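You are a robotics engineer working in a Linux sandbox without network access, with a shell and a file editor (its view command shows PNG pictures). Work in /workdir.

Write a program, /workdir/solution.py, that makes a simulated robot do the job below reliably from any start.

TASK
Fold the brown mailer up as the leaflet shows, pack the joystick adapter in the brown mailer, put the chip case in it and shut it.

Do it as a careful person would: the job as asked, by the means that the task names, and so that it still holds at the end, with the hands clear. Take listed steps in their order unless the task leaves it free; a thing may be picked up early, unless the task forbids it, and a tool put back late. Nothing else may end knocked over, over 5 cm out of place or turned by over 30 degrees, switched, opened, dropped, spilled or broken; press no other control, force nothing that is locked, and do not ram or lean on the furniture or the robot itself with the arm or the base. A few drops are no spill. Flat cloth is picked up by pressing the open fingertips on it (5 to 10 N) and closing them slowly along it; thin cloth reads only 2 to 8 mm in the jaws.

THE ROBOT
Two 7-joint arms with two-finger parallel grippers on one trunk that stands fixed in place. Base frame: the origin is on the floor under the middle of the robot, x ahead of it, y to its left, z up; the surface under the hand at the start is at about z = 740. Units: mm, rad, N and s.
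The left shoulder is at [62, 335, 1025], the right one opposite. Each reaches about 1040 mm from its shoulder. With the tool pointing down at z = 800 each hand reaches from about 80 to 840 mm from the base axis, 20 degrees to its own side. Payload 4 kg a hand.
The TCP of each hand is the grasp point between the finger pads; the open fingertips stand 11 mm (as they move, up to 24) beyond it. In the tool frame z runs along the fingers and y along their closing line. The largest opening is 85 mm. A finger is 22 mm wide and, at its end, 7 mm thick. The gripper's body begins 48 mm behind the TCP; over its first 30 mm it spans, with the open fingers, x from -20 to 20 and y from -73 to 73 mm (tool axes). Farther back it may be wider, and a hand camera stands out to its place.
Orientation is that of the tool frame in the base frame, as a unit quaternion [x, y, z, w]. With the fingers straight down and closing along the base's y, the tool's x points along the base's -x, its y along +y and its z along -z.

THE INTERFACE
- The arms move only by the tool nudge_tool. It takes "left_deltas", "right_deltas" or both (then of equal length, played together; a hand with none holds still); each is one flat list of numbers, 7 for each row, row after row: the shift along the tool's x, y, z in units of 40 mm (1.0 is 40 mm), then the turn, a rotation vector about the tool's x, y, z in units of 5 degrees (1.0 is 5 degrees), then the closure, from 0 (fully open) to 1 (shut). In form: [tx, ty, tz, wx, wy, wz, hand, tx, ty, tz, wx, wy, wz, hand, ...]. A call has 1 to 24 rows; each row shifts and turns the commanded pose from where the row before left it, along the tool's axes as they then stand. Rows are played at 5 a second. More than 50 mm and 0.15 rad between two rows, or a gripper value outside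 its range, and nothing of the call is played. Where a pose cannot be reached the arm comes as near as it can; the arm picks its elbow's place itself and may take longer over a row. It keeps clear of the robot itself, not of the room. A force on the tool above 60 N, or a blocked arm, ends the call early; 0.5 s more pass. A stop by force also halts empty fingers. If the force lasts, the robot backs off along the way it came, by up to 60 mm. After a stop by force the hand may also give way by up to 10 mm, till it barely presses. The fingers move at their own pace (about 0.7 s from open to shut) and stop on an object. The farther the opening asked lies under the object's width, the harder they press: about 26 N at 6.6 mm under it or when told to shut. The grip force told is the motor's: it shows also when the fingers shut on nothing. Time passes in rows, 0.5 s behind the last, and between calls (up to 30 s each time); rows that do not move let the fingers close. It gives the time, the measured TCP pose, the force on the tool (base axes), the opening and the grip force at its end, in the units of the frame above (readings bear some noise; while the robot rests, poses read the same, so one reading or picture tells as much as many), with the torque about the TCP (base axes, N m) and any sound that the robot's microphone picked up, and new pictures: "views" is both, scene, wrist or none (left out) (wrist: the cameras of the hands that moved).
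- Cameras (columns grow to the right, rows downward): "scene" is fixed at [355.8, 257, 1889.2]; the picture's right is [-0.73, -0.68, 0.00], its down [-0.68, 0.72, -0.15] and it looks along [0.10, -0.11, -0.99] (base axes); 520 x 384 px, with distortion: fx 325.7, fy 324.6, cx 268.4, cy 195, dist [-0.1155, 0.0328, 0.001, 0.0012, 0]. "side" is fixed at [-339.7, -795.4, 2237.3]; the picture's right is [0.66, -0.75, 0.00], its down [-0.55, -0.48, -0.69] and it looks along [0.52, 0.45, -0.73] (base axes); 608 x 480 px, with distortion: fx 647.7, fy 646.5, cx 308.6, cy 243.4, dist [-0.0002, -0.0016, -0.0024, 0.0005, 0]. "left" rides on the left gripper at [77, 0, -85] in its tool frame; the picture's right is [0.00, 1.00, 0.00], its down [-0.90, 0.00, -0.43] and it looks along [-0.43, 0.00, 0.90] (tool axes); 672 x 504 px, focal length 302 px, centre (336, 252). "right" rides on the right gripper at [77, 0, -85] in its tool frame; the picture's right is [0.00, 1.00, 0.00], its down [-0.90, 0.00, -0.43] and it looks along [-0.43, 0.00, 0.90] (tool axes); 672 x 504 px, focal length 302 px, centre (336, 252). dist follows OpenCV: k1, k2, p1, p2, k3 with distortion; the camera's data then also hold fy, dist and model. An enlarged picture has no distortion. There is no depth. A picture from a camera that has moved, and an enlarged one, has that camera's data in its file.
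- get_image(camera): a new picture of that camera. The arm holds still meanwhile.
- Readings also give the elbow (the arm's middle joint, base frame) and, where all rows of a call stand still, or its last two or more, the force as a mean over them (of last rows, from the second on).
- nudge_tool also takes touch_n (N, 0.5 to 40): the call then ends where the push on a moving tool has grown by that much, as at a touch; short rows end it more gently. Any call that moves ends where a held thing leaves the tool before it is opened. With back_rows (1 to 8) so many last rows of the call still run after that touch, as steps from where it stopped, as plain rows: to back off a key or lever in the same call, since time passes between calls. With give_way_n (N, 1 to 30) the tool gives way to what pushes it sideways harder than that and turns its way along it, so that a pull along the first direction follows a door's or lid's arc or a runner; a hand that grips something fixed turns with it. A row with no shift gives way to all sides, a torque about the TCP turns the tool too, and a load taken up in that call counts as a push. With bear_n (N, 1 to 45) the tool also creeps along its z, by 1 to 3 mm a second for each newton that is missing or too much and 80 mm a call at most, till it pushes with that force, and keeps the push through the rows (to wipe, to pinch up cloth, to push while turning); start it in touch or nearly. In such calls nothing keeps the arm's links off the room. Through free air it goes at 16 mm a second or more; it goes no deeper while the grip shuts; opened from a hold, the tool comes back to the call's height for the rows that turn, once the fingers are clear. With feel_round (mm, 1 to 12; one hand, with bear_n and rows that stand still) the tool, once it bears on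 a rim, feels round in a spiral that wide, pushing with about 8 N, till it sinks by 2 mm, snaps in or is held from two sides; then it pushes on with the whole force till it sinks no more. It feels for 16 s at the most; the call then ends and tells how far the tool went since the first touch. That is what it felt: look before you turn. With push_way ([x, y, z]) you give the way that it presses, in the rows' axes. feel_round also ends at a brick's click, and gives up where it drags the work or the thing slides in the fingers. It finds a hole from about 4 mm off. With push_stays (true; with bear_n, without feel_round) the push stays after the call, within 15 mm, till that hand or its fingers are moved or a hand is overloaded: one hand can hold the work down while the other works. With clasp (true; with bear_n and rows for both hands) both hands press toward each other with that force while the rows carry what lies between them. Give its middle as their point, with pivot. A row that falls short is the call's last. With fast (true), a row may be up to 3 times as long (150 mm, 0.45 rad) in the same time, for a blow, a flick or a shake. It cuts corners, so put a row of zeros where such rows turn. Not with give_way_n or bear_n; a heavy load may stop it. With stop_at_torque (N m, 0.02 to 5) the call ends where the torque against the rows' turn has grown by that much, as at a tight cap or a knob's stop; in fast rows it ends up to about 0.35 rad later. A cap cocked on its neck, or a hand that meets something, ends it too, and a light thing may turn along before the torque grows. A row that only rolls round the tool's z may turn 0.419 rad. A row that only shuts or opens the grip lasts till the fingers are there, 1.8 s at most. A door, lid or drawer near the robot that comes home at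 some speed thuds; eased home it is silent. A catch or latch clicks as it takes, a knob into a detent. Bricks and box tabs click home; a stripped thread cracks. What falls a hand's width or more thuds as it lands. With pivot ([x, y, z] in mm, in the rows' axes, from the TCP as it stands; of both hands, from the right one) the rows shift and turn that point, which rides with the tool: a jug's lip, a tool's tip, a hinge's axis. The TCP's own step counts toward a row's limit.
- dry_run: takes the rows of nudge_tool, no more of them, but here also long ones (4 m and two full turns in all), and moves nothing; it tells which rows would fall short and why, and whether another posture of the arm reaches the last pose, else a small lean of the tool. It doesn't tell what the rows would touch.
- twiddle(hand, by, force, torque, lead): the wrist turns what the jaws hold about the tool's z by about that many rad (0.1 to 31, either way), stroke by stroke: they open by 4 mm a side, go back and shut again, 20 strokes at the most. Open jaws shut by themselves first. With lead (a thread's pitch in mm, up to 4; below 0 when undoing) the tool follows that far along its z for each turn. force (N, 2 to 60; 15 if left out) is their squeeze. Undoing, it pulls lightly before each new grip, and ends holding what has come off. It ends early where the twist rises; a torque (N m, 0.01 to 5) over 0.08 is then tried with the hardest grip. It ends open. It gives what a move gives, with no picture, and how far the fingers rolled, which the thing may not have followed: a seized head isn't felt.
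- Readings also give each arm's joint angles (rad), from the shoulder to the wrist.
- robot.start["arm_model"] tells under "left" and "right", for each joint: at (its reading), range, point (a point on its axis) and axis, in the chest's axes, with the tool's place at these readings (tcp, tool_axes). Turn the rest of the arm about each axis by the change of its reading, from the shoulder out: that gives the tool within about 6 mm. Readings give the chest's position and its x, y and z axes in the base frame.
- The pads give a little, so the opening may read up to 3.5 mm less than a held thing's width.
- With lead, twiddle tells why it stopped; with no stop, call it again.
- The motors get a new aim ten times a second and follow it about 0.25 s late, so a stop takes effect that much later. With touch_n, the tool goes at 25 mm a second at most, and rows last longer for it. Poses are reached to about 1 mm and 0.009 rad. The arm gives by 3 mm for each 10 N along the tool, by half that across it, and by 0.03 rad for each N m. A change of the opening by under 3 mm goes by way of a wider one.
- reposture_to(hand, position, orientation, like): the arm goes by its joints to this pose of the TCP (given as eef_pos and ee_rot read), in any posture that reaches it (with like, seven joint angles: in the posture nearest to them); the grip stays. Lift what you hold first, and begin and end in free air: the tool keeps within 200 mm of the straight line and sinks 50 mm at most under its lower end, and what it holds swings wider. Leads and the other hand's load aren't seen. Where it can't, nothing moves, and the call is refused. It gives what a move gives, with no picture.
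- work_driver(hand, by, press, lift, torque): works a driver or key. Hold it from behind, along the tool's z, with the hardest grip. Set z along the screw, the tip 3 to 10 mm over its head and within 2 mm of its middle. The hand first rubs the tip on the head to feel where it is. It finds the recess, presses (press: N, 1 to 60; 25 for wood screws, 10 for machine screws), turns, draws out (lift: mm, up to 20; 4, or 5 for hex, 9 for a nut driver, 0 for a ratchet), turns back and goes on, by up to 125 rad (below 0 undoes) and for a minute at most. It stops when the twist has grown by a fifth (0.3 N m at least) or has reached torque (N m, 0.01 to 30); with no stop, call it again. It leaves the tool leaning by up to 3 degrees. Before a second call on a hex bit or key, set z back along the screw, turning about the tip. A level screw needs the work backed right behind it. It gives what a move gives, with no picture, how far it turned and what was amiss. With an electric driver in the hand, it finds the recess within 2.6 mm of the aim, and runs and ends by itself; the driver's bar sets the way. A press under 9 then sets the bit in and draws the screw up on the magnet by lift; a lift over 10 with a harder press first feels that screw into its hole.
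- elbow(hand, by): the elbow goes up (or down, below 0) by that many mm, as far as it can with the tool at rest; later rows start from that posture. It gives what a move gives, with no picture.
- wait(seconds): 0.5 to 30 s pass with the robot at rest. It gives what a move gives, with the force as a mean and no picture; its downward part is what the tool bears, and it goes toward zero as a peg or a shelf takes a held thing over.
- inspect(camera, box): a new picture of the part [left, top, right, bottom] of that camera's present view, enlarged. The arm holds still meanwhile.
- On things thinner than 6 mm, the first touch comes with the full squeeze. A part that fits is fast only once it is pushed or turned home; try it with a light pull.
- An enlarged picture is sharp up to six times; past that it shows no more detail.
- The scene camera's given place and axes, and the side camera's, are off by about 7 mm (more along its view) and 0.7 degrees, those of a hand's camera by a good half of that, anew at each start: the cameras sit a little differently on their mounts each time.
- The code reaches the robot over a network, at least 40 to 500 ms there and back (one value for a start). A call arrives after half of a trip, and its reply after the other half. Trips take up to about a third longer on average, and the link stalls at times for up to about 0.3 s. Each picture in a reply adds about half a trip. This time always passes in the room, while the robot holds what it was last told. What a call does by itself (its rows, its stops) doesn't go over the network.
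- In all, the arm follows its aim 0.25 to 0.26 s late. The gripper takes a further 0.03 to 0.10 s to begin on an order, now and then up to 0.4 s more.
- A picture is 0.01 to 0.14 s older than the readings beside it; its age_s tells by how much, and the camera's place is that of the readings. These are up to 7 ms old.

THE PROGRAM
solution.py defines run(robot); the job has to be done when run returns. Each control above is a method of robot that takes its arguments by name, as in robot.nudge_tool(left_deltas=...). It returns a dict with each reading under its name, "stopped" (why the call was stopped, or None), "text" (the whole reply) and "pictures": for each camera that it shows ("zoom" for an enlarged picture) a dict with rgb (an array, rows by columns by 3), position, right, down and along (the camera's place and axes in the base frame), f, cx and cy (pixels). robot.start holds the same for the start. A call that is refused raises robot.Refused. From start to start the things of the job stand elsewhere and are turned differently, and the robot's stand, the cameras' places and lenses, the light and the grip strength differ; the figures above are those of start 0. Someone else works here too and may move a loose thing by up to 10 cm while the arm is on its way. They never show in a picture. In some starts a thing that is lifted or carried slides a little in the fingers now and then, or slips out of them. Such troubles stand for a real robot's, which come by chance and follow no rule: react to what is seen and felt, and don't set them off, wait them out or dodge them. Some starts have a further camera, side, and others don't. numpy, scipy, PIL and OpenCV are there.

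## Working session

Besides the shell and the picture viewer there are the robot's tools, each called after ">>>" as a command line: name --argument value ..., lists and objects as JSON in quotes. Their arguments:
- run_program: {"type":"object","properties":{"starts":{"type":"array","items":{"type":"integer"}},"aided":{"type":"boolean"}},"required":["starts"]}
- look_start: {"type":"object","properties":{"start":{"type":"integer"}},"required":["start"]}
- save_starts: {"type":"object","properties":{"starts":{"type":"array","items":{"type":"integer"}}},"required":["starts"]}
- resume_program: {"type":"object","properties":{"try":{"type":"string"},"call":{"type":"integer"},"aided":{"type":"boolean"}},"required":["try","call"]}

Start 0 reads:
time_s: 0.0
left_eef_pos: [453.5, 459.9, 1044.0]
left_ee_rot: [0.0, 1.0, 0.0, 0.001]
left_ft_force: [0.5, -0.1, -0.4]
left_moment: [-0.02, -0.03, 0.01]
left_width: 85.2
left_grip_force: 0.1
left_joint angles: [0.391, 0.354, 1.0, 1.581, -0.302, 1.37, -2.499]
left_elbow: [202.2, 280.6, 1417.2]
right_eef_pos: [499.6, -509.5, 1035.6]
right_ee_rot: [0.0, 1.0, -0.001, 0.0]
right_ft_force: [0.4, 0.4, -0.4]
right_moment: [-0.01, -0.06, 0.0]
right_width: 85.2
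right_grip_force: 0.0
right_joint angles: [0.133, 0.487, 0.85, 1.396, -0.363, 1.419, -2.428]
right_elbow: [259.3, -310.2, 1396.9]
chest position: [-0.1, -0.1, 1024.7]
chest axes: [[1.0, 0.0004, 0.0], [-0.0004, 1.0, 0.0], [0.0, 0.0, 1.0]]
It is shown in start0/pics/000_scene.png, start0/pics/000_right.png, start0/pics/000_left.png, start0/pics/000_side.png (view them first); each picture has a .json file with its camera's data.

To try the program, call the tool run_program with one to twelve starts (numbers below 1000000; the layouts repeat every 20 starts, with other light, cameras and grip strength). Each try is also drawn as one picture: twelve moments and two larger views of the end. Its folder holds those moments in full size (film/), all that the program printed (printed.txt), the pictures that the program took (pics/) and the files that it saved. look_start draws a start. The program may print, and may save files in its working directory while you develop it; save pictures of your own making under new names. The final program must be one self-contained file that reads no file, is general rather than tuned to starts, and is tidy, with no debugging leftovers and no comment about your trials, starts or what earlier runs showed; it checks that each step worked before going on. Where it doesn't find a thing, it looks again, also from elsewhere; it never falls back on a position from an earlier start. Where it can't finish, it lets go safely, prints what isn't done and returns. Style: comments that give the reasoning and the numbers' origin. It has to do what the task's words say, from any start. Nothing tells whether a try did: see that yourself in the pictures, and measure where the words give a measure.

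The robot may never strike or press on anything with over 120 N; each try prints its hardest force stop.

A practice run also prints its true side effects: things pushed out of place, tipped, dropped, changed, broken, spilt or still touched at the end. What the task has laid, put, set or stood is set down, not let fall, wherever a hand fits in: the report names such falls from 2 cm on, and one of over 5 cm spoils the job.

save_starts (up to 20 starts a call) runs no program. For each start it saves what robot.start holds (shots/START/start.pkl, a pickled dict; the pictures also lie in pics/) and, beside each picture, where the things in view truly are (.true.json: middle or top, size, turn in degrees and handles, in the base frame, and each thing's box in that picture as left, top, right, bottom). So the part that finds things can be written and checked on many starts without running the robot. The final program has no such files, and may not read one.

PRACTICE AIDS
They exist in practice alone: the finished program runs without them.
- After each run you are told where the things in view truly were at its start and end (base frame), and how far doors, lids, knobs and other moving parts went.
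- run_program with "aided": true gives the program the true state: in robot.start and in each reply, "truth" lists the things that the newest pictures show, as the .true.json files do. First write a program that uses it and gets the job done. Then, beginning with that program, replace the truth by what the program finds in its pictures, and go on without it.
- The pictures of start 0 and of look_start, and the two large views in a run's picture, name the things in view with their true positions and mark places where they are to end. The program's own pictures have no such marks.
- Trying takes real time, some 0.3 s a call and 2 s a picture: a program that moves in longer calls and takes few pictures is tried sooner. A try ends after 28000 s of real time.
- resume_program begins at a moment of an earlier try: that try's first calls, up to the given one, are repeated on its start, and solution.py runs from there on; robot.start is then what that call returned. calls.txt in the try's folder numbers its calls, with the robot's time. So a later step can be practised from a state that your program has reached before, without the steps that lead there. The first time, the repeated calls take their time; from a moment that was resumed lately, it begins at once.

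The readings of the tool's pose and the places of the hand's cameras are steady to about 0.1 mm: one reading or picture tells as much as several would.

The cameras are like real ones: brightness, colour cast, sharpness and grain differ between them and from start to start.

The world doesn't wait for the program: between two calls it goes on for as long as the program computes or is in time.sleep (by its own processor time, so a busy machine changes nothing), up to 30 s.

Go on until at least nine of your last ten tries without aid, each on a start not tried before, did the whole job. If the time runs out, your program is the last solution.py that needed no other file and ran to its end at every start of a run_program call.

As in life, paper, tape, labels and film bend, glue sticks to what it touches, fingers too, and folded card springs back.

```bash
cd /workdir; ls -laR . | head -50; cat start0/pics/*.json; nproc; free -g; python3 -c "import sys, cv2, scipy, numpy; print(sys.version, cv2.__version__, scipy.__version__, numpy.__version__)"
```

```text
.:
total 16
drwxr-xr-x  4 agent agent 4096 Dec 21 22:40 .
drwxr-xr-x 22 root  root  4096 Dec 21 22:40 ..
drwxr-xr-x  2 agent agent 4096 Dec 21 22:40 pics
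drwxr-xr-x  3 agent agent 4096 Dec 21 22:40 start0

./pics:
total 8
drwxr-xr-x 2 agent agent 4096 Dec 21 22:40 .
drwxr-xr-x 4 agent agent 4096 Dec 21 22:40 ..

./start0:
total 12
drwxr-xr-x 3 agent agent 4096 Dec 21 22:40 .
drwxr-xr-x 4 agent agent 4096 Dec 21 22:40 ..
drwxr-xr-x 2 agent agent 4096 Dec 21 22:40 pics

./start0/pics:
total 1396
drwxr-xr-x 2 agent agent   4096 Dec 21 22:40 .
drwxr-xr-x 3 agent agent   4096 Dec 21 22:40 ..
-rw-r--r-- 1 agent agent    194 Jan  1  1970 000_left.json
-rw-r--r-- 1 agent agent 386621 Jan  1  1970 000_left.png
-rw-r--r-- 1 agent agent    195 Jan  1  1970 000_right.json
-rw-r--r-- 1 agent agent 381183 Jan  1  1970 000_right.png
-rw-r--r-- 1 agent agent    273 Jan  1  1970 000_scene.json
-rw-r--r-- 1 agent agent 270209 Jan  1  1970 000_scene.png
-rw-r--r-- 1 agent agent    276 Jan  1  1970 000_side.json
-rw-r--r-- 1 agent agent 360143 Jan  1  1970 000_side.png
{"position": [377.0, 459.4, 1128.1], "right": [-0.0002, 1.0, 0.0012], "down": [0.9024, -0.0003, 0.4308], "along": [0.4308, 0.0011, -0.9024], "f": 302.3, "cx": 336.0, "cy": 252.0, "age_s": 0.057}{"position": [421.9, -509.9, 1120.2], "right": [-0.0005, 1.0, -0.001], "down": [0.9029, 0.0009, 0.4299], "along": [0.4299, -0.0008, -0.9029], "f": 302.3, "cx": 336.0, "cy": 252.0, "age_s": 0.026}{"position": [355.8, 257.0, 1889.2], "right": [-0.7307, -0.6827, 0.0], "down": [-0.6753, 0.7229, -0.1464], "along": [0.0999, -0.107, -0.9892], "f": 325.7, "cx": 268.4, "cy": 195.0, "fy": 324.6, "dist": [-0.1155, 0.0328, 0.001, 0.0012, 0], "model": "radial", "age_s": 0.059}{"position": [-339.7, -795.4, 2237.3], "right": [0.659, -0.7522, 0.0], "down": [-0.5468, -0.479, -0.6867], "along": [0.5165, 0.4525, -0.7269], "f": 647.7, "cx": 308.6, "cy": 243.4, "fy": 646.5, "dist": [-0.0002, -0.0016, -0.0024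, 0.0005, 0], "model": "radial", "age_s": 0.036}2
               total        used        free      shared  buff/cache   available
Mem:               3           0           3           0           0           3
Swap:              0           0           0
3.13.15 (main, Aug  5 2026, 12:25:43) [GCC 15.3.0] 4.12.0 1.16.1 2.3.5
```

View /workdir/start0/pics/000_scene.png

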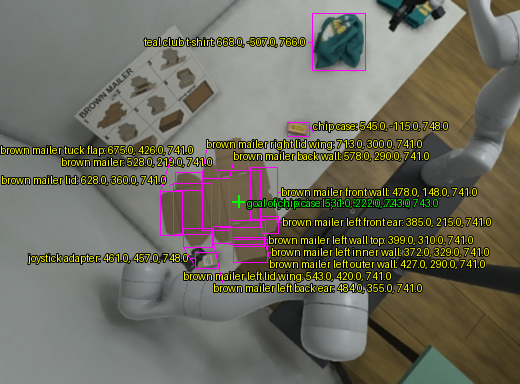

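View /workdir/start0/pics/000_right.png

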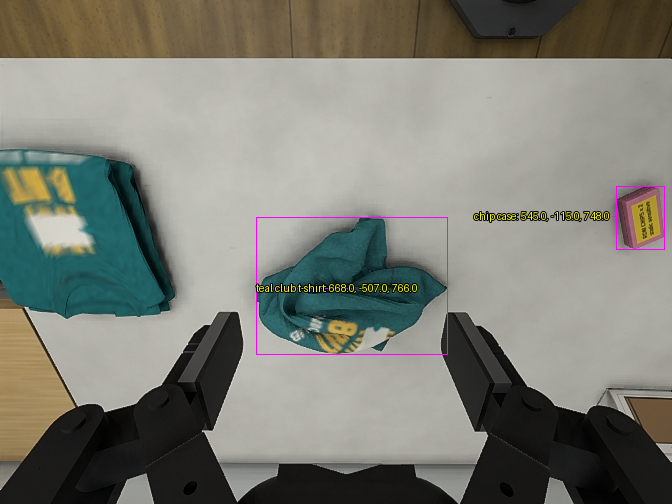

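View /workdir/start0/pics/000_left.png

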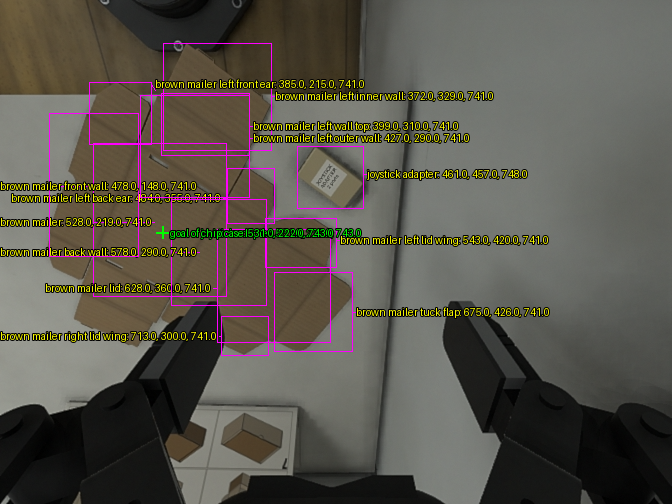

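View /workdir/start0/pics/000_side.png

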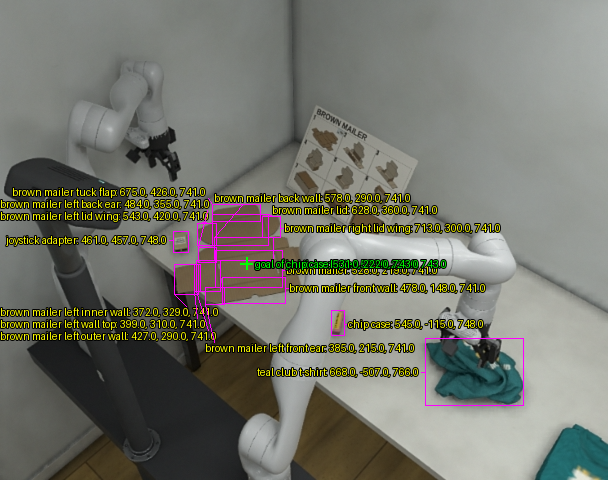

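>>> save_starts --starts '[0,1,2,3,4,5,6,7,8,9,10,11,12,13,14,15,16,17,18,19]'

```text
shots/0: start.pkl, pics/000_scene.true.json, pics/000_right.true.json, pics/000_left.true.json, pics/000_side.true.json
shots/1: start.pkl, pics/000_scene.true.json, pics/000_right.true.json, pics/000_left.true.json, pics/000_side.true.json
shots/2: start.pkl, pics/000_scene.true.json, pics/000_right.true.json, pics/000_left.true.json, pics/000_side.true.json
shots/3: start.pkl, pics/000_scene.true.json, pics/000_right.true.json, pics/000_left.true.json, pics/000_side.true.json
shots/4: start.pkl, pics/000_scene.true.json, pics/000_right.true.json, pics/000_left.true.json, pics/000_side.true.json
shots/5: start.pkl, pics/000_scene.true.json, pics/000_right.true.json, pics/000_left.true.json, pics/000_side.true.json
shots/6: start.pkl, pics/000_scene.true.json, pics/000_right.true.json, pics/000_left.true.json, pics/000_side.true.json
shots/7: start.pkl, pics/000_scene.true.json, pics/000_right.true.json, pics/000_left.true.json, pics/000_side.true.json
shots/8: start.pkl, pics/000_scene.true.json, pics/000_right.true.json, pics/000_left.true.json, pics/000_side.true.json
shots/9: start.pkl, pics/000_scene.true.json, pics/000_right.true.json, pics/000_left.true.json, pics/000_side.true.json
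shots/10: start.pkl, pics/000_scene.true.json, pics/000_right.true.json, pics/000_left.true.json, pics/000_side.true.json
shots/11: start.pkl, pics/000_scene.true.json, pics/000_right.true.json, pics/000_left.true.json, pics/000_side.true.json
shots/12: start.pkl, pics/000_scene.true.json, pics/000_right.true.json, pics/000_left.true.json, pics/000_side.true.json
shots/13: start.pkl, pics/000_scene.true.json, pics/000_right.true.json, pics/000_left.true.json, pics/000_side.true.json
shots/14: start.pkl, pics/000_scene.true.json, pics/000_right.true.json, pics/000_left.true.json, pics/000_side.true.json
shots/15: start.pkl, pics/000_scene.true.json, pics/000_right.true.json, pics/000_left.true.json, pics/000_side.true.json
shots/16: start.pkl, pics/000_scene.true.json, pics/000_right.true.json, pics/000_left.true.json, pics/000_side.true.json
shots/17: start.pkl, pics/000_scene.true.json, pics/000_right.true.json, pics/000_left.true.json, pics/000_side.true.json
shots/18: start.pkl, pics/000_scene.true.json, pics/000_right.true.json, pics/000_left.true.json, pics/000_side.true.json
shots/19: start.pkl, pics/000_scene.true.json, pics/000_right.true.json, pics/000_left.true.json, pics/000_side.true.json
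```

```bash
cd /workdir; ls shots/0 shots/0/pics; cat shots/0/pics/000_scene.true.json; echo; python3 -c "
import pickle
s=pickle.load(open('shots/0/start.pkl','rb'))
for k,v in s.items():
    if k!='pictures': print(k, repr(v)[:3000])
for k,v in s['pictures'].items(): print(k, {a:(b if a!='rgb' else b.shape) for a,b in v.items()})
"
```

```text
shots/0:
pics
start.pkl

shots/0/pics:
000_left.json
000_left.png
000_left.true.json
000_right.json
000_right.png
000_right.true.json
000_scene.json
000_scene.png
000_scene.true.json
000_side.json
000_side.png
000_side.true.json
{"time_s": 0.0, "things": [{"name": "brown mailer", "centre": [528.0, 219.0, 741.0], "size": [186.0, 113.0, 3.0], "yaw": -35.0, "tilt": 0, "foot_top_z": [740.0, 743.0], "box": [219, 170, 260, 227]}, {"name": "joystick adapter", "centre": [461.0, 457.0, 748.0], "size": [42.0, 77.0, 17.0], "yaw": 143.0, "tilt": 0, "foot_top_z": [740.0, 757.0], "box": [195, 252, 219, 268]}, {"name": "brown mailer inside", "top": [531.0, 222.0, 743.0], "size": [142.0, 86.0], "yaw": -35.0}, {"name": "chip case", "centre": [545.0, -115.0, 748.0], "size": [38.0, 76.0, 16.0], "yaw": 120.0, "tilt": 0, "foot_top_z": [740.0, 756.0], "box": [287, 122, 309, 136]}, {"name": "teal club t-shirt", "centre": [668.0, -507.0, 766.0], "corners": [[547.0, -452.0, 747.0], [676.0, -632.0, 751.0], [768.0, -563.0, 743.0], [655.0, -349.0, 742.0]], "top_z": 815.0, "box": [312, 13, 365, 70]}, {"name": "brown mailer left lid wing", "centre": [543.0, 420.0, 741.0], "handles": [[532.0, 442.0, 741.0]], "moves": "turns", "axis": [0.58, 0.82, 0.0], "pivot": [560.0, 405.0, 741.0], "now": 0.0, "shut_open": [90.0, 0.0], "box": [183, 228, 212, 247]}, {"name": "brown mailer left back ear", "centre": [484.0, 355.0, 741.0], "handles": [[466.0, 363.0, 741.0]], "moves":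 "turns", "axis": [0.58, 0.82, 0.0], "pivot": [505.0, 342.0, 741.0], "now": 0.0, "shut_open": [90.0, 0.0], "box": [213, 226, 231, 243]}, {"name": "brown mailer left inner wall", "centre": [372.0, 329.0, 741.0], "handles": [[354.0, 342.0, 741.0]], "moves": "turns", "axis": [0.58, 0.82, 0.0], "pivot": [397.0, 311.0, 741.0], "now": 0.0, "shut_open": [90.0, 0.0], "box": [233, 239, 267, 262]}, {"name": "brown mailer left wall top", "centre": [399.0, 310.0, 741.0], "moves": "turns", "axis": [0.58, 0.82, 0.0], "pivot": [402.0, 308.0, 741.0], "now": 0.0, "shut_open": [90.0, 0.0], "box": [233, 237, 264, 246]}, {"name": "brown mailer left outer wall", "centre": [427.0, 290.0, 741.0], "moves": "turns", "axis": [0.58, 0.82, 0.0], "pivot": [452.0, 272.0, 741.0], "now": -0.0, "shut_open": [90.0, 0.0], "box": [229, 220, 265, 244]}, {"name": "brown mailer lid", "centre": [628.0, 360.0, 741.0], "moves": "turns", "axis": [0.82, -0.58, 0.0], "pivot": [596.0, 315.0, 741.0], "now": -0.0, "shut_open": [90.0, 0.0], "box": [173, 183, 211, 234]}, {"name": "brown mailer back wall", "centre": [578.0, 290.0, 741.0], "moves": "turns", "axis": [0.82, -0.58, 0.0], "pivot": [561.0, 265.0, 741.0], "now": -0.0, "shut_open": [90.0, 0.0], "box": [202, 178, 229, 230]}, {"name": "brown mailer tuck flap", "centre": [675.0, 426.0, 741.0], "handles": [[686.0, 442.0, 741.0]], "moves": "turns", "axis": [0.82, -0.58, 0.0], "pivot": [659.0, 404.0, 741.0], "now": -0.0, "shut_open": [90.0, 0.0], "box": [160, 191, 182, 235]}, {"name": "brown mailer left front ear", "centre": [385.0, 215.0, 741.0], "handles": [[371.0, 229.0, 741.0]], "moves": "turns", "axis": [0.58, 0.82, 0.0], "pivot": [404.0, 199.0, 741.0], "now": -0.0, "shut_open": [90.0, 0.0], "box": [261, 216, 278, 233]}, {"name": "brown mailer right lid wing", "centre":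 [713.0, 300.0, 741.0], "handles": [[738.0, 297.0, 741.0]], "moves": "turns", "axis": [-0.58, -0.82, 0.0], "pivot": [694.0, 311.0, 741.0], "now": 0.0, "shut_open": [90.0, 0.0], "box": [175, 172, 202, 190]}, {"name": "brown mailer front wall", "centre": [478.0, 148.0, 741.0], "moves": "turns", "axis": [-0.82, 0.58, 0.0], "pivot": [496.0, 172.0, 741.0], "now": 0.0, "shut_open": [90.0, 0.0], "box": [250, 167, 277, 219]}]}
stopped None
text 'time_s: 0.0\nleft_eef_pos: [453.5, 459.9, 1044.0]\nleft_ee_rot: [0.0, 1.0, 0.0, 0.001]\nleft_ft_force: [0.5, -0.1, -0.4]\nleft_moment: [-0.02, -0.03, 0.01]\nleft_width: 85.2\nleft_grip_force: 0.1\nleft_joint angles: [0.391, 0.354, 1.0, 1.581, -0.302, 1.37, -2.499]\nleft_elbow: [202.2, 280.6, 1417.2]\nright_eef_pos: [499.6, -509.5, 1035.6]\nright_ee_rot: [0.0, 1.0, -0.001, 0.0]\nright_ft_force: [0.4, 0.4, -0.4]\nright_moment: [-0.01, -0.06, 0.0]\nright_width: 85.2\nright_grip_force: 0.0\nright_joint angles: [0.133, 0.487, 0.85, 1.396, -0.363, 1.419, -2.428]\nright_elbow: [259.3, -310.2, 1396.9]\nchest position: [-0.1, -0.1, 1024.7]\nchest axes: [[1.0, 0.0004, 0.0], [-0.0004, 1.0, 0.0], [0.0, 0.0, 1.0]]'
time_s 0.0
left_eef_pos [453.5, 459.9, 1044.0]
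left_ee_rot [0.0, 1.0, 0.0, 0.001]
left_ft_force [0.5, -0.1, -0.4]
left_moment [-0.02, -0.03, 0.01]
left_width 85.2
left_grip_force 0.1
left_joint angles [0.391, 0.354, 1.0, 1.581, -0.302, 1.37, -2.499]
left_elbow [202.2, 280.6, 1417.2]
right_eef_pos [499.6, -509.5, 1035.6]
right_ee_rot [0.0, 1.0, -0.001, 0.0]
right_ft_force [0.4, 0.4, -0.4]
right_moment [-0.01, -0.06, 0.0]
right_width 85.2
right_grip_force 0.0
right_joint angles [0.133, 0.487, 0.85, 1.396, -0.363, 1.419, -2.428]
right_elbow [259.3, -310.2, 1396.9]
chest position [-0.1, -0.1, 1024.7]
chest axes [[1.0, 0.0004, 0.0], [-0.0004, 1.0, 0.0], [0.0, 0.0, 1.0]]
arm_model {'left': {'at': [0.39043, 0.35448, 1.00077, 1.58179, -0.30281, 1.37026, -2.49914], 'range': [[-3.05433, 3.05433], [-2.19911, 2.19911], [-3.05433, 3.05433], [0.03491, 2.53073], [-3.05433, 3.05433], [-2.04204, 2.04204], [-3.05433, 3.05433]], 'point': [[60.0, 330.0, -128.4], [62.0, 335.0, 0.0], [132.0, 313.1, 197.3], [202.9, 280.2, 392.7], [369.8, 397.5, 349.7], [453.1, 459.6, 328.7], [453.4, 459.6, 161.3]], 'axis': [[0.0, 0.0, -1.0], [0.3805, 0.9248, 0.0], [0.321, -0.1321, 0.9378], [-0.5248, 0.7995, 0.2922], [0.7848, 0.5874, -0.1976], [-0.5992, 0.8006, -0.0001], [0.0013, 0.0009, -1.0]], 'slides': [False, False, False, False, False, False, False], 'tcp': [453.6, 459.7, 19.2], 'tool_axes': [[-1.0, 0.0, -0.0013], [0.0, 1.0, 0.0009], [0.0013, 0.0009, -1.0]]}, 'right': {'at': [0.13177, 0.48642, 0.84928, 1.39557, -0.36216, 1.41878, -2.42845], 'range': [[-3.05433, 3.05433], [-2.19911, 2.19911], [-3.05433, 3.05433], [0.03491, 2.53073], [-3.05433, 3.05433], [-2.04204, 2.04204], [-3.05433, 3.05433]], 'point': [[60.0, -330.0, -128.4], [60.7, -335.3, 0.0], [159.0, -328.7, 186.0], [260.2, -311.1, 369.7], [419.7, -441.1, 336.2], [499.1, -509.5, 320.3], [499.3, -509.6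, 152.9]], 'axis': [[0.0, 0.0, 1.0], [-0.1314, 0.9913, 0.0], [-0.4634, -0.0614, -0.884], [0.5711, 0.7421, -0.351], [-0.748, 0.6466, 0.1499], [0.6539, 0.7566, -0.0007], [-0.0007, 0.0015, 1.0]], 'slides': [False, False, False, False, False, False, False], 'tcp': [499.4, -509.8, 10.8], 'tool_axes': [[-1.0, -0.0004, -0.0007], [-0.0004, 1.0, -0.0015], [0.0007, -0.0015, -1.0]]}}
scene {'position': array([ 355.8,  257. , 1889.2]), 'right': array([-0.7307, -0.6827,  0.    ]), 'down': array([-0.6753,  0.7229, -0.1464]), 'along': array([ 0.0999, -0.107 , -0.9892]), 'f': 325.7, 'cx': 268.4, 'cy': 195.0, 'fy': 324.6, 'dist': array([-0.1155,  0.0328,  0.001 ,  0.0012,  0.    ]), 'model': 'radial', 'age_s': 0.059, 'rgb': (384, 520, 3)}
right {'position': array([ 421.9, -509.9, 1120.2]), 'right': array([-5.e-04,  1.e+00, -1.e-03]), 'down': array([9.029e-01, 9.000e-04, 4.299e-01]), 'along': array([ 4.299e-01, -8.000e-04, -9.029e-01]), 'f': 302.3, 'cx': 336.0, 'cy': 252.0, 'age_s': 0.026, 'rgb': (504, 672, 3)}
left {'position': array([ 377. ,  459.4, 1128.1]), 'right': array([-2.0e-04,  1.0e+00,  1.2e-03]), 'down': array([ 9.024e-01, -3.000e-04,  4.308e-01]), 'along': array([ 0.4308,  0.0011, -0.9024]), 'f': 302.3, 'cx': 336.0, 'cy': 252.0, 'age_s': 0.057, 'rgb': (504, 672, 3)}
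side {'position': array([-339.7, -795.4, 2237.3]), 'right': array([ 0.659 , -0.7522,  0.    ]), 'down': array([-0.5468, -0.479 , -0.6867]), 'along': array([ 0.5165,  0.4525, -0.7269]), 'f': 647.7, 'cx': 308.6, 'cy': 243.4, 'fy': 646.5, 'dist': array([-0.0002, -0.0016, -0.0024,  0.0005,  0.    ]), 'model': 'radial', 'age_s': 0.036, 'rgb': (480, 608, 3)}
```

```bash
cd /workdir; mkdir -p tmp; python3 -c "
import pickle, numpy as np, cv2
for cam in ['scene']:
  for part in range(2):
    ims=[]
    for i in range(part*10,part*10+10):
        s=pickle.load(open(f'shots/{i}/start.pkl','rb'))
        im=s['pictures'][cam]['rgb'][:,:,::-1].copy()
        im=cv2.resize(im,(520,384))
        cv2.putText(im,str(i),(5,25),0,0.9,(0,0,255),2)
        ims.append(im)
    ims+= [ims[0]*0]*2
    cv2.imwrite(f'tmp/m_{cam}{part}.png',np.vstack([np.hstack(ims[r*3:r*3+3]) for r in range(4)]))
"
```

```text
(no output)
```

View /workdir/tmp/m_scene0.png

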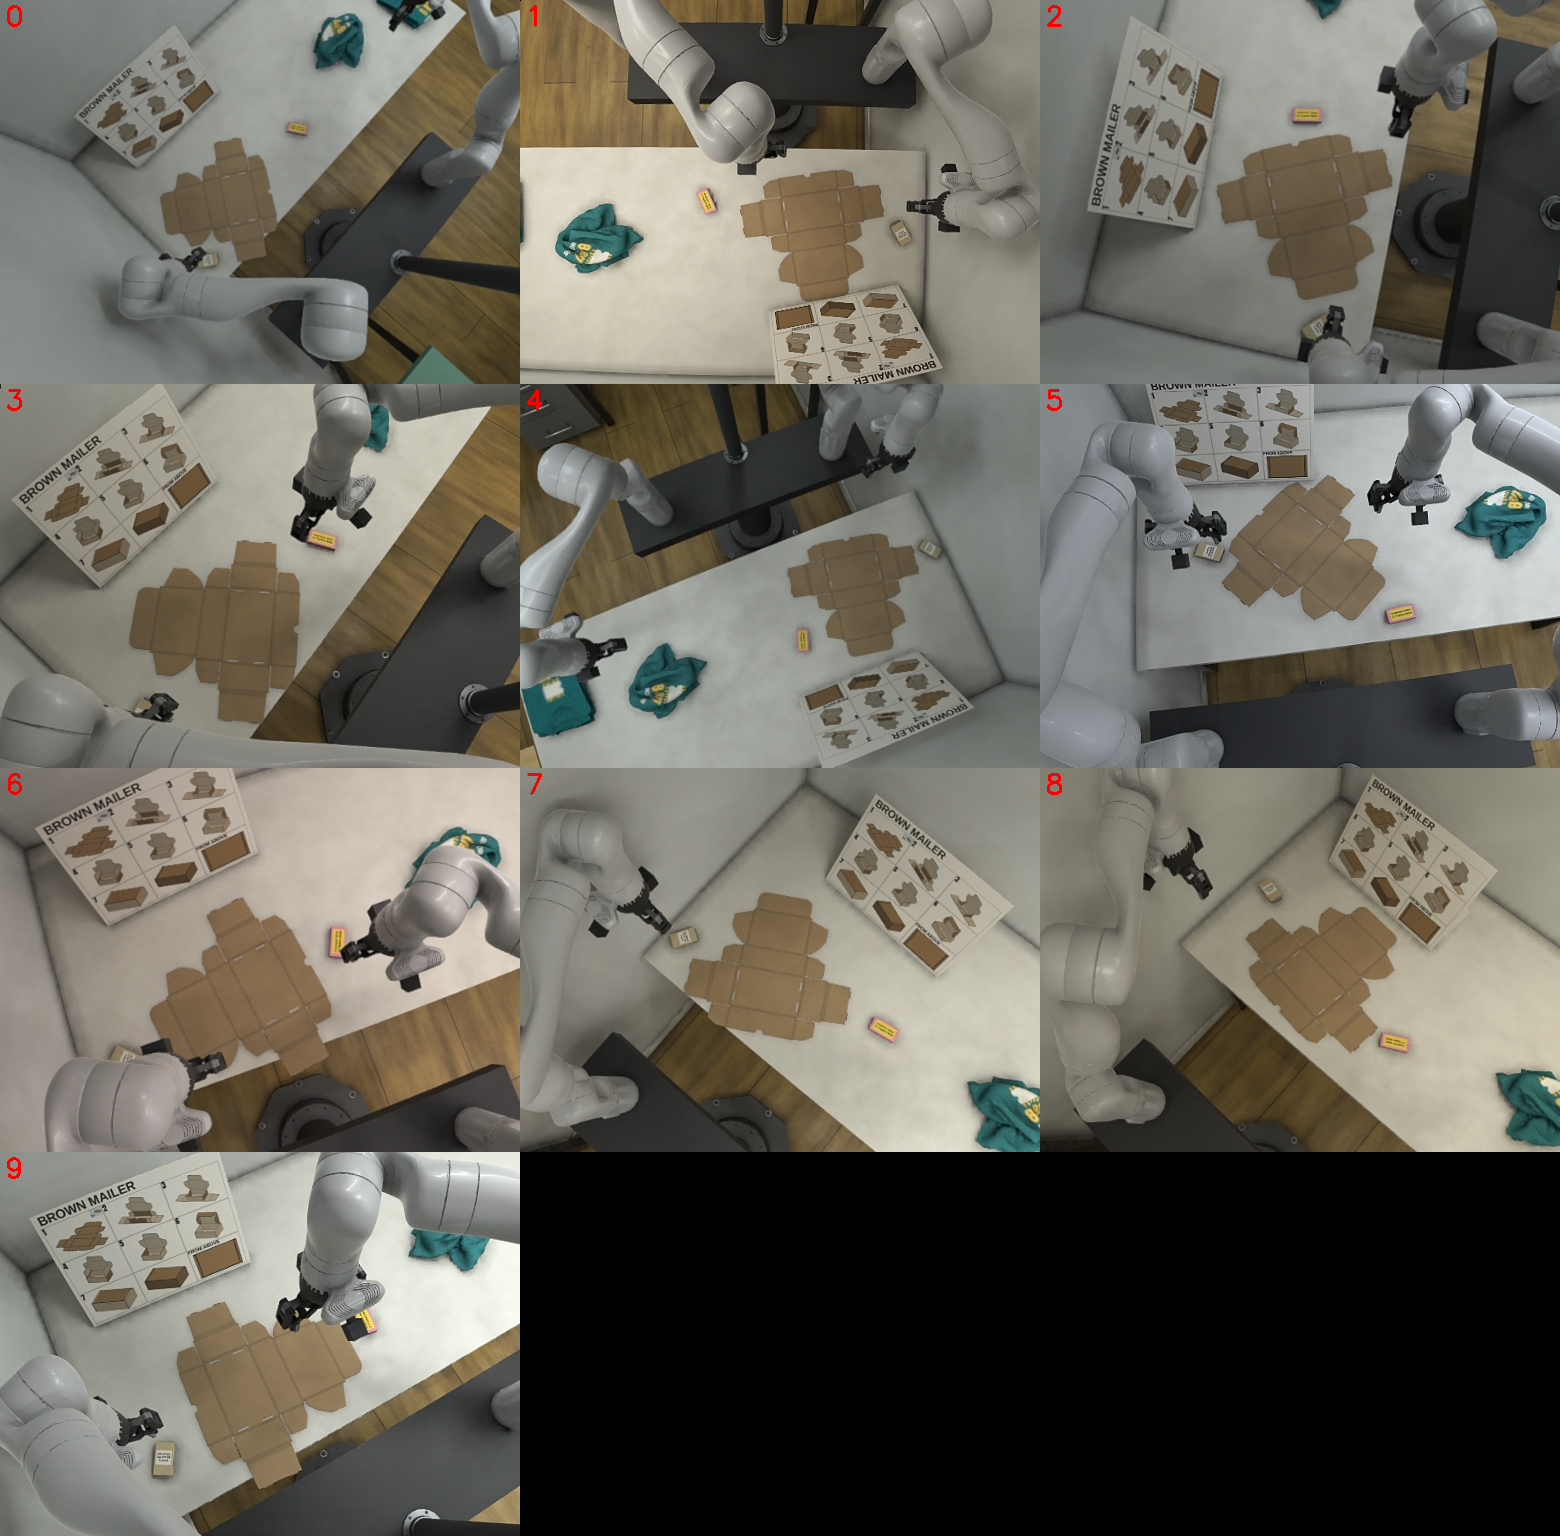

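View /workdir/tmp/m_scene1.png

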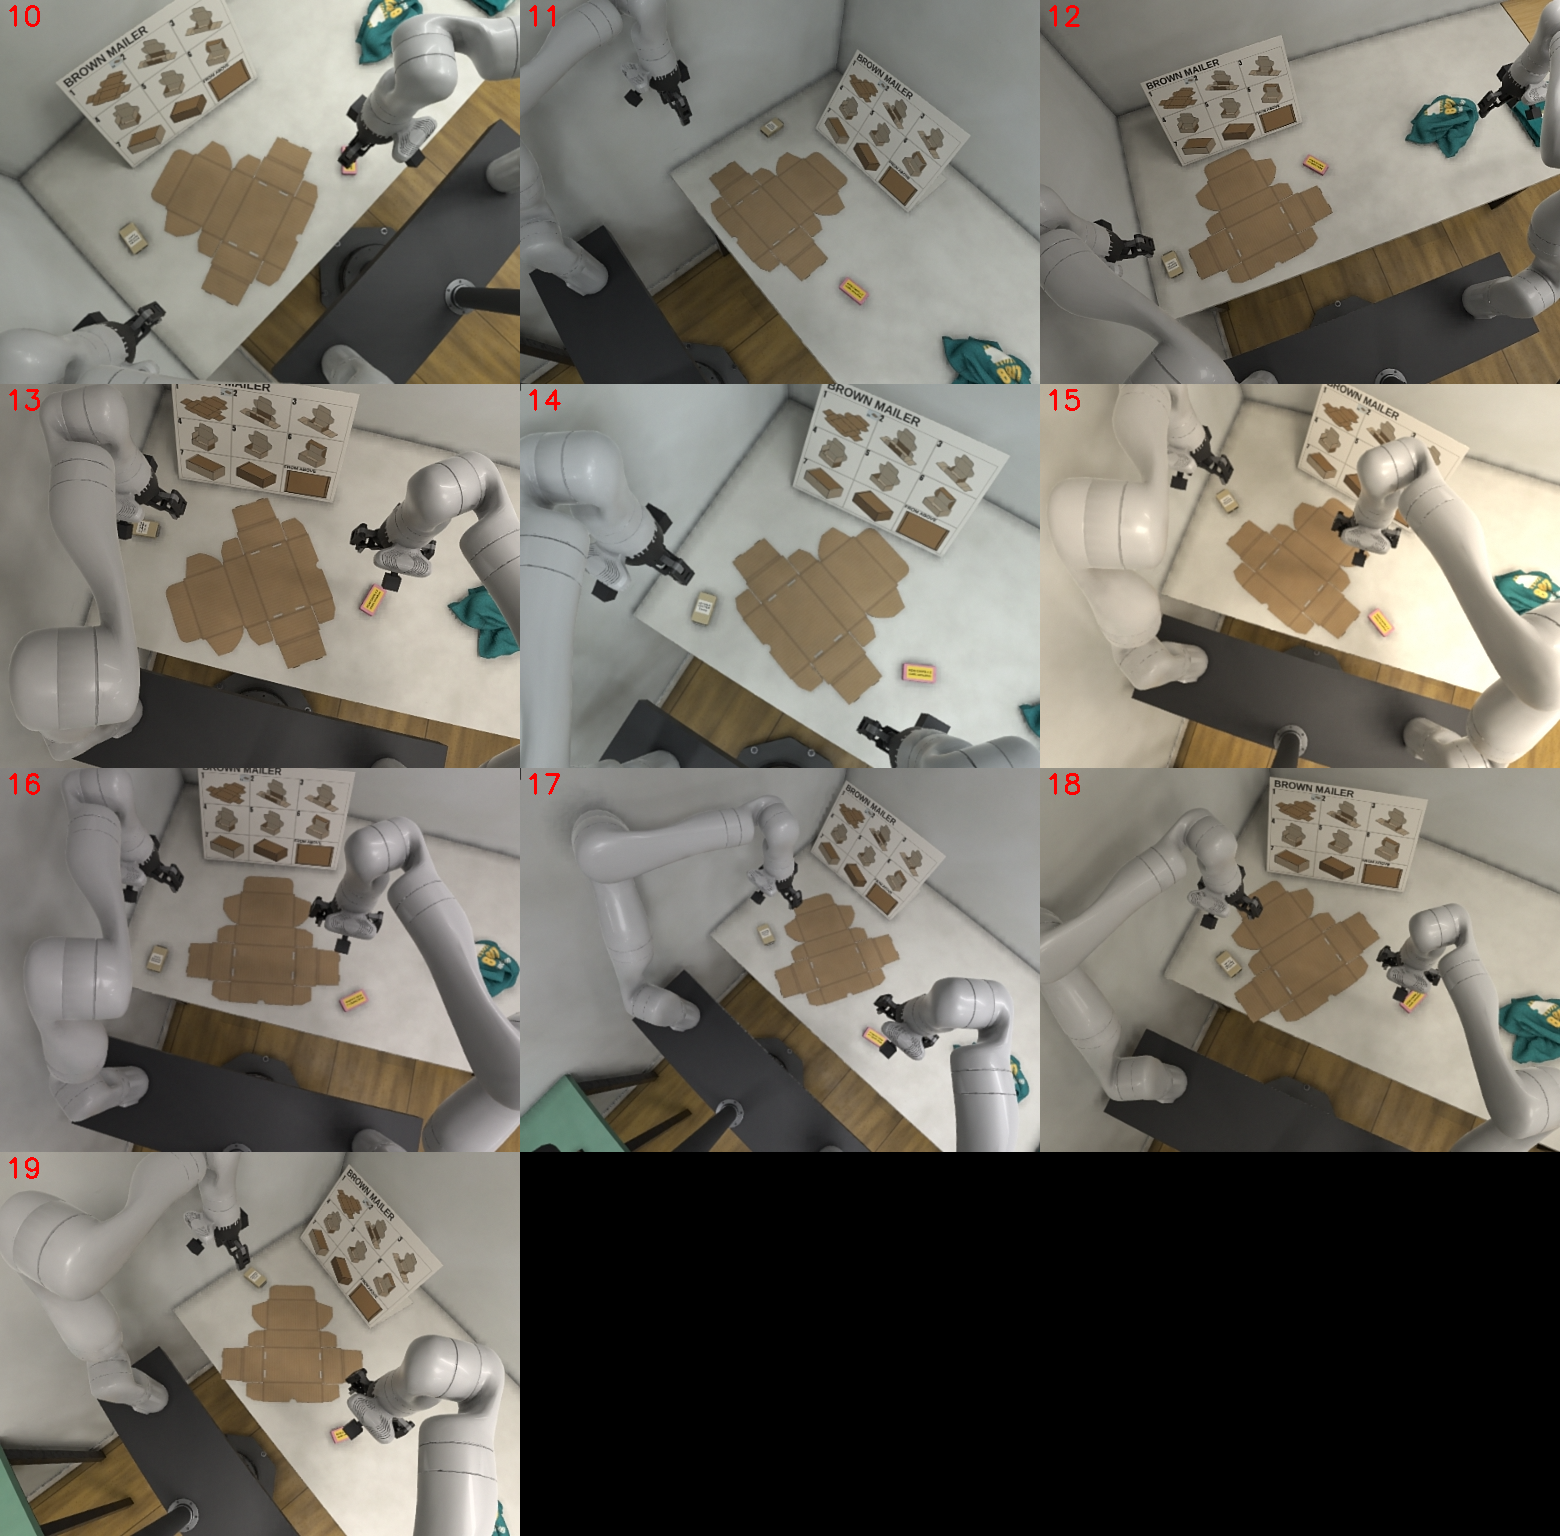

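```bash
cd /workdir; python3 -c "
import json,glob,pickle
for i in range(20):
    T={}
    for f in glob.glob(f'shots/{i}/pics/*.true.json'):
        for t in json.load(open(f))['things']: T[t['name']]=t
    s=pickle.load(open(f'shots/{i}/start.pkl','rb'))
    print(i, list(s['pictures']), s['left_eef_pos'], s['right_eef_pos'], s['chest position'])
    for n,t in T.items():
        if n.startswith('brown mailer ') and n!='brown mailer inside': continue
        print('    ',n,t.get('centre',t.get('top')),t.get('size'),t.get('yaw'))
"
```

```text
0 ['scene', 'right', 'left', 'side'] [453.5, 459.9, 1044.0] [499.6, -509.5, 1035.6] [-0.1, -0.1, 1024.7]
     brown mailer [528.0, 219.0, 741.0] [186.0, 113.0, 3.0] -35.0
     joystick adapter [461.0, 457.0, 748.0] [42.0, 77.0, 17.0] 143.0
     brown mailer inside [531.0, 222.0, 743.0] [142.0, 86.0] -35.0
     chip case [545.0, -115.0, 748.0] [38.0, 76.0, 16.0] 120.0
     teal club t-shirt [668.0, -507.0, 766.0] None None
1 ['scene', 'right', 'left', 'side'] [487.3, 394.5, 982.9] [374.0, -39.9, 1072.7] [-0.1, -0.1, 1024.8]
     brown mailer [513.0, 129.0, 741.0] [186.0, 113.0, 3.0] -81.0
     joystick adapter [580.0, 409.0, 748.0] [42.0, 77.0, 17.0] -60.0
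     brown mailer inside [517.0, 130.0, 743.0] [142.0, 86.0] -81.0
     chip case [486.0, -200.0, 748.0] [38.0, 76.0, 16.0] 114.0
2 ['scene', 'right', 'left', 'side'] [493.1, 387.6, 986.6] [453.5, -75.1, 1044.2] [0.1, 0.1, 1024.7]
     brown mailer [605.0, 67.0, 741.0] [186.0, 113.0, 3.0] 25.0
     joystick adapter [501.0, 410.0, 748.0] [42.0, 77.0, 17.0] 134.0
     brown mailer inside [604.0, 71.0, 743.0] [142.0, 86.0] 25.0
     chip case [638.0, -116.0, 748.0] [38.0, 76.0, 16.0] -79.0
3 ['scene', 'right', 'left', 'side'] [424.2, 465.6, 1081.6] [458.8, -29.4, 989.4] [-0.0, 0.1, 1025.0]
     brown mailer [477.0, 174.0, 741.0] [186.0, 113.0, 3.0] -57.0
     joystick adapter [535.0, 485.0, 748.0] [42.0, 77.0, 17.0] 13.0
     brown mailer inside [480.0, 176.0, 743.0] [142.0, 86.0] -57.0
     chip case [468.0, -116.0, 748.0] [38.0, 76.0, 16.0] -70.0
4 ['scene', 'right', 'left', 'side'] [294.4, 353.1, 994.8] [504.3, -499.8, 1075.5] [-0.0, -0.0, 1024.8]
     brown mailer [507.0, 218.0, 741.0] [186.0, 113.0, 3.0] -101.0
     joystick adapter [540.0, 497.0, 748.0] [42.0, 77.0, 17.0] 127.0
     brown mailer inside [511.0, 217.0, 743.0] [142.0, 86.0] -101.0
     chip case [657.0, -33.0, 748.0] [38.0, 76.0, 16.0] 71.0
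     teal club t-shirt [618.0, -507.0, 766.0] None None
5 ['scene', 'right', 'left', 'side'] [477.1, 260.0, 1022.2] [514.8, -173.5, 1002.5] [0.1, -0.1, 1024.9]
     brown mailer [583.0, 62.0, 741.0] [186.0, 113.0, 3.0] 132.0
     joystick adapter [564.0, 288.0, 748.0] [42.0, 77.0, 17.0] 157.0
     brown mailer inside [580.0, 59.0, 743.0] [142.0, 86.0] 132.0
     chip case [329.0, -197.0, 748.0] [38.0, 76.0, 16.0] 6.0
6 ['scene', 'right', 'left', 'side'] [414.8, 198.7, 1082.2] [510.0, -187.8, 994.7] [-0.1, 0.0, 1024.8]
     brown mailer [546.0, 13.0, 741.0] [186.0, 113.0, 3.0] 8.0
     joystick adapter [488.0, 382.0, 748.0] [42.0, 77.0, 17.0] 136.0
     brown mailer inside [546.0, 17.0, 743.0] [142.0, 86.0] 8.0
     chip case [582.0, -186.0, 748.0] [38.0, 76.0, 16.0] 65.0
7 ['scene', 'right', 'left', 'side'] [435.4, 451.4, 1082.5] [500.8, -507.5, 1046.5] [0.1, 0.2, 1024.8]
     brown mailer [513.0, 213.0, 741.0] [186.0, 113.0, 3.0] -61.0
     joystick adapter [478.0, 489.0, 748.0] [42.0, 77.0, 17.0] -122.0
     brown mailer inside [517.0, 215.0, 743.0] [142.0, 86.0] -61.0
     chip case [627.0, -94.0, 748.0] [38.0, 76.0, 16.0] 8.0
     teal club t-shirt [668.0, -507.0, 766.0] None None
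8 ['scene', 'right', 'left', 'side'] [487.7, 502.0, 1081.7] [500.5, -509.0, 1011.3] [-0.1, -0.2, 1024.8]
     brown mailer [577.0, 237.0, 741.0] [186.0, 113.0, 3.0] -97.0
     joystick adapter [716.0, 511.0, 748.0] [42.0, 77.0, 17.0] -14.0
     brown mailer inside [581.0, 236.0, 743.0] [142.0, 86.0] -97.0
     chip case [595.0, -46.0, 748.0] [38.0, 76.0, 16.0] -153.0
     teal club t-shirt [718.0, -457.0, 766.0] None None
     folded club t-shirt [636.0, -808.0, 750.0] [215.0, 244.0, 21.0] -91.0
9 ['scene', 'right', 'left', 'side'] [346.1, 419.0, 987.9] [374.5, 38.7, 1057.9] [0.1, -0.0, 1024.9]
     brown mailer [403.0, 192.0, 741.0] [186.0, 113.0, 3.0] 175.0
     joystick adapter [339.0, 412.0, 748.0] [42.0, 77.0, 17.0] -120.0
     brown mailer inside [403.0, 188.0, 743.0] [142.0, 86.0] 175.0
     chip case [411.0, -147.0, 748.0] [38.0, 76.0, 16.0] 82.0
10 ['scene', 'right', 'left', 'side'] [419.3, 521.8, 1081.5] [376.1, -9.6, 1014.8] [-0.1, 0.2, 1024.8]
     brown mailer [453.0, 212.0, 741.0] [186.0, 113.0, 3.0] -72.0
     joystick adapter [646.0, 471.0, 748.0] [42.0, 77.0, 17.0] 82.0
     brown mailer inside [457.0, 213.0, 743.0] [142.0, 86.0] -72.0
     chip case [389.0, -63.0, 748.0] [38.0, 76.0, 16.0] -138.0
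11 ['scene', 'right', 'left', 'side'] [480.5, 401.3, 1081.6] [476.1, -559.5, 1048.5] [0.0, -0.1, 1024.9]
     brown mailer [563.0, 175.0, 741.0] [186.0, 113.0, 3.0] -88.0
     joystick adapter [785.0, 424.0, 748.0] [42.0, 77.0, 17.0] 94.0
     brown mailer inside [567.0, 175.0, 743.0] [142.0, 86.0] -88.0
     chip case [609.0, -160.0, 748.0] [38.0, 76.0, 16.0] -170.0
     teal club t-shirt [718.0, -557.0, 766.0] None None
12 ['scene', 'right', 'left', 'side'] [423.0, 462.8, 1081.7] [502.5, -503.6, 1014.3] [0.0, -0.0, 1024.6]
     brown mailer [478.0, 192.0, 741.0] [186.0, 113.0, 3.0] -82.0
     joystick adapter [472.0, 473.0, 748.0] [42.0, 77.0, 17.0] 98.0
     brown mailer inside [482.0, 193.0, 743.0] [142.0, 86.0] -82.0
     chip case [622.0, -39.0, 748.0] [38.0, 76.0, 16.0] -52.0
     teal club t-shirt [618.0, -507.0, 766.0] None None
     folded club t-shirt [536.0, -858.0, 750.0] [215.0, 244.0, 21.0] -91.0
13 ['scene', 'right', 'left', 'side'] [495.3, 302.2, 1022.9] [521.1, -153.9, 1000.7] [0.3, 0.1, 1024.8]
     brown mailer [469.0, 41.0, 741.0] [186.0, 113.0, 3.0] 33.0
     joystick adapter [519.0, 412.0, 748.0] [42.0, 77.0, 17.0] 4.0
     brown mailer inside [466.0, 45.0, 743.0] [142.0, 86.0] 33.0
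     chip case [474.0, -206.0, 748.0] [38.0, 76.0, 16.0] -108.0
14 ['scene', 'right', 'left', 'side'] [424.8, 461.2, 1081.7] [376.0, -12.1, 1062.9] [0.1, 0.0, 1025.0]
     brown mailer [530.0, 235.0, 741.0] [186.0, 113.0, 3.0] -110.0
     joystick adapter [420.0, 450.0, 748.0] [42.0, 77.0, 17.0] -75.0
     brown mailer inside [533.0, 234.0, 743.0] [142.0, 86.0] -110.0
     chip case [552.0, -58.0, 748.0] [38.0, 76.0, 16.0] -155.0
15 ['scene', 'right', 'left', 'side'] [502.3, 375.5, 998.6] [459.3, -21.8, 971.8] [-0.1, -0.2, 1024.8]
     brown mailer [380.0, 136.0, 741.0] [186.0, 113.0, 3.0] -113.0
     joystick adapter [553.0, 405.0, 748.0] [42.0, 77.0, 17.0] 142.0
     brown mailer inside [383.0, 135.0, 743.0] [142.0, 86.0] -113.0
     chip case [325.0, -147.0, 748.0] [38.0, 76.0, 16.0] 144.0
16 ['scene', 'right', 'left', 'side'] [536.5, 332.2, 1013.4] [534.4, -98.8, 1017.9] [-0.1, 0.0, 1024.8]
     brown mailer [478.0, 65.0, 741.0] [186.0, 113.0, 3.0] -79.0
     joystick adapter [417.0, 369.0, 748.0] [42.0, 77.0, 17.0] 88.0
     brown mailer inside [482.0, 66.0, 743.0] [142.0, 86.0] -79.0
     chip case [435.0, -211.0, 748.0] [38.0, 76.0, 16.0] 39.0
17 ['scene', 'right', 'left', 'side'] [521.6, 314.5, 979.8] [436.3, -145.3, 1062.1] [0.0, 0.1, 1025.0]
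     brown mailer [551.0, 73.0, 741.0] [186.0, 113.0, 3.0] -28.0
     joystick adapter [457.0, 336.0, 748.0] [42.0, 77.0, 17.0] -22.0
     brown mailer inside [552.0, 77.0, 743.0] [142.0, 86.0] -28.0
     chip case [443.0, -183.0, 748.0] [38.0, 76.0, 16.0] 9.0
18 ['scene', 'right', 'left', 'side'] [496.9, 302.9, 1041.0] [530.6, -117.5, 981.5] [0.1, 0.1, 1024.6]
     brown mailer [516.0, 124.0, 741.0] [186.0, 113.0, 3.0] -31.0
     joystick adapter [426.0, 334.0, 748.0] [42.0, 77.0, 17.0] 156.0
     brown mailer inside [518.0, 127.0, 743.0] [142.0, 86.0] -31.0
     chip case [544.0, -187.0, 748.0] [38.0, 76.0, 16.0] -111.0
19 ['scene', 'right', 'left', 'side'] [458.0, 424.7, 1019.6] [454.5, -70.2, 1049.4] [-0.0, -0.2, 1024.9]
     brown mailer [461.0, 148.0, 741.0] [186.0, 113.0, 3.0] -39.0
     joystick adapter [557.0, 463.0, 748.0] [42.0, 77.0, 17.0] 10.0
     brown mailer inside [464.0, 151.0, 743.0] [142.0, 86.0] -39.0
     chip case [446.0, -108.0, 748.0] [38.0, 76.0, 16.0] -109.0
```

```bash
cd /workdir; mkdir -p dev; cat > dev/base0.py <<'EOF'
import numpy as np, cv2, json, pickle
from scipy.spatial.transform import Rotation as Rot

def tool(z, y):
    z=np.array(z,float); z/=np.linalg.norm(z); y=np.array(y,float); y-=z*(y@z); y/=np.linalg.norm(y)
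    return np.column_stack([np.cross(y,z),y,z])
class Arms:
    def __init__(s, robot):
        s.r=robot; s.last=robot.start
        s.p={h:np.array(robot.start[h+'_eef_pos'],float) for h in('left','right')}
        s.R={h:Rot.from_quat(robot.start[h+'_ee_rot']).as_matrix() for h in('left','right')}
        s.g={'left':0,'right':0}
    def go(s,h,p,R=None,g=None,views=None,**kw):
        p=np.array(p,float); R=s.R[h] if R is None else R
        if g is not None: s.g[h]=g
        rv=Rot.from_matrix(s.R[h].T@R).as_rotvec()
        n=int(max(1,np.ceil(np.linalg.norm(p-s.p[h])/40),np.ceil(np.linalg.norm(rv)/0.13)))
        rows=[]; Rc=s.R[h].copy()
        for i in range(n):
            rows.append(list(Rc.T@(p-s.p[h])/n/40)+list(np.degrees(rv/n)/5)+[s.g[h]])
            Rc=Rc@Rot.from_rotvec(rv/n).as_matrix()
        for i in range(0,n,24):
            a={h+'_deltas':[float(x) for r in rows[i:i+24] for x in r]}
            if views and i+24>=n: a['views']=views
            s.last=s.r.nudge_tool(**a,**kw)
        s.p[h]=p; s.R[h]=R
        print(h,p,'->',s.last[h+'_eef_pos'],s.last['stopped'])
        return s.last
EOF
cat dev/base0.py > solution.py; cat >> solution.py <<'EOF'
def run(robot):
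    a=Arms(robot)
    print(robot.start.keys())
    print(robot.start.get('truth'))
    r=a.go('left',[560,60,1000],views='both')
    print(r['text'])
    pickle.dump(r,open('top.pkl','wb'))
    r=robot.inspect(camera='left',box=[0,0,336,252])
    r=robot.inspect(camera='left',box=[336,0,672,252])
    r=a.go('left',[720,250,960],tool([1,0,-0.8],[0,1,0]),views='both')
    r=robot.inspect(camera='left',box=[100,50,400,275])
    r=a.go('left',[720,250,960],tool([1,0,-0.8],[0,-1,0.001]) if 0 else tool([1,0,-0.3],[0,1,0]),views='both')
    r=robot.inspect(camera='scene',box=[150,0,330,110])
EOF
```

```text
(no output)
```

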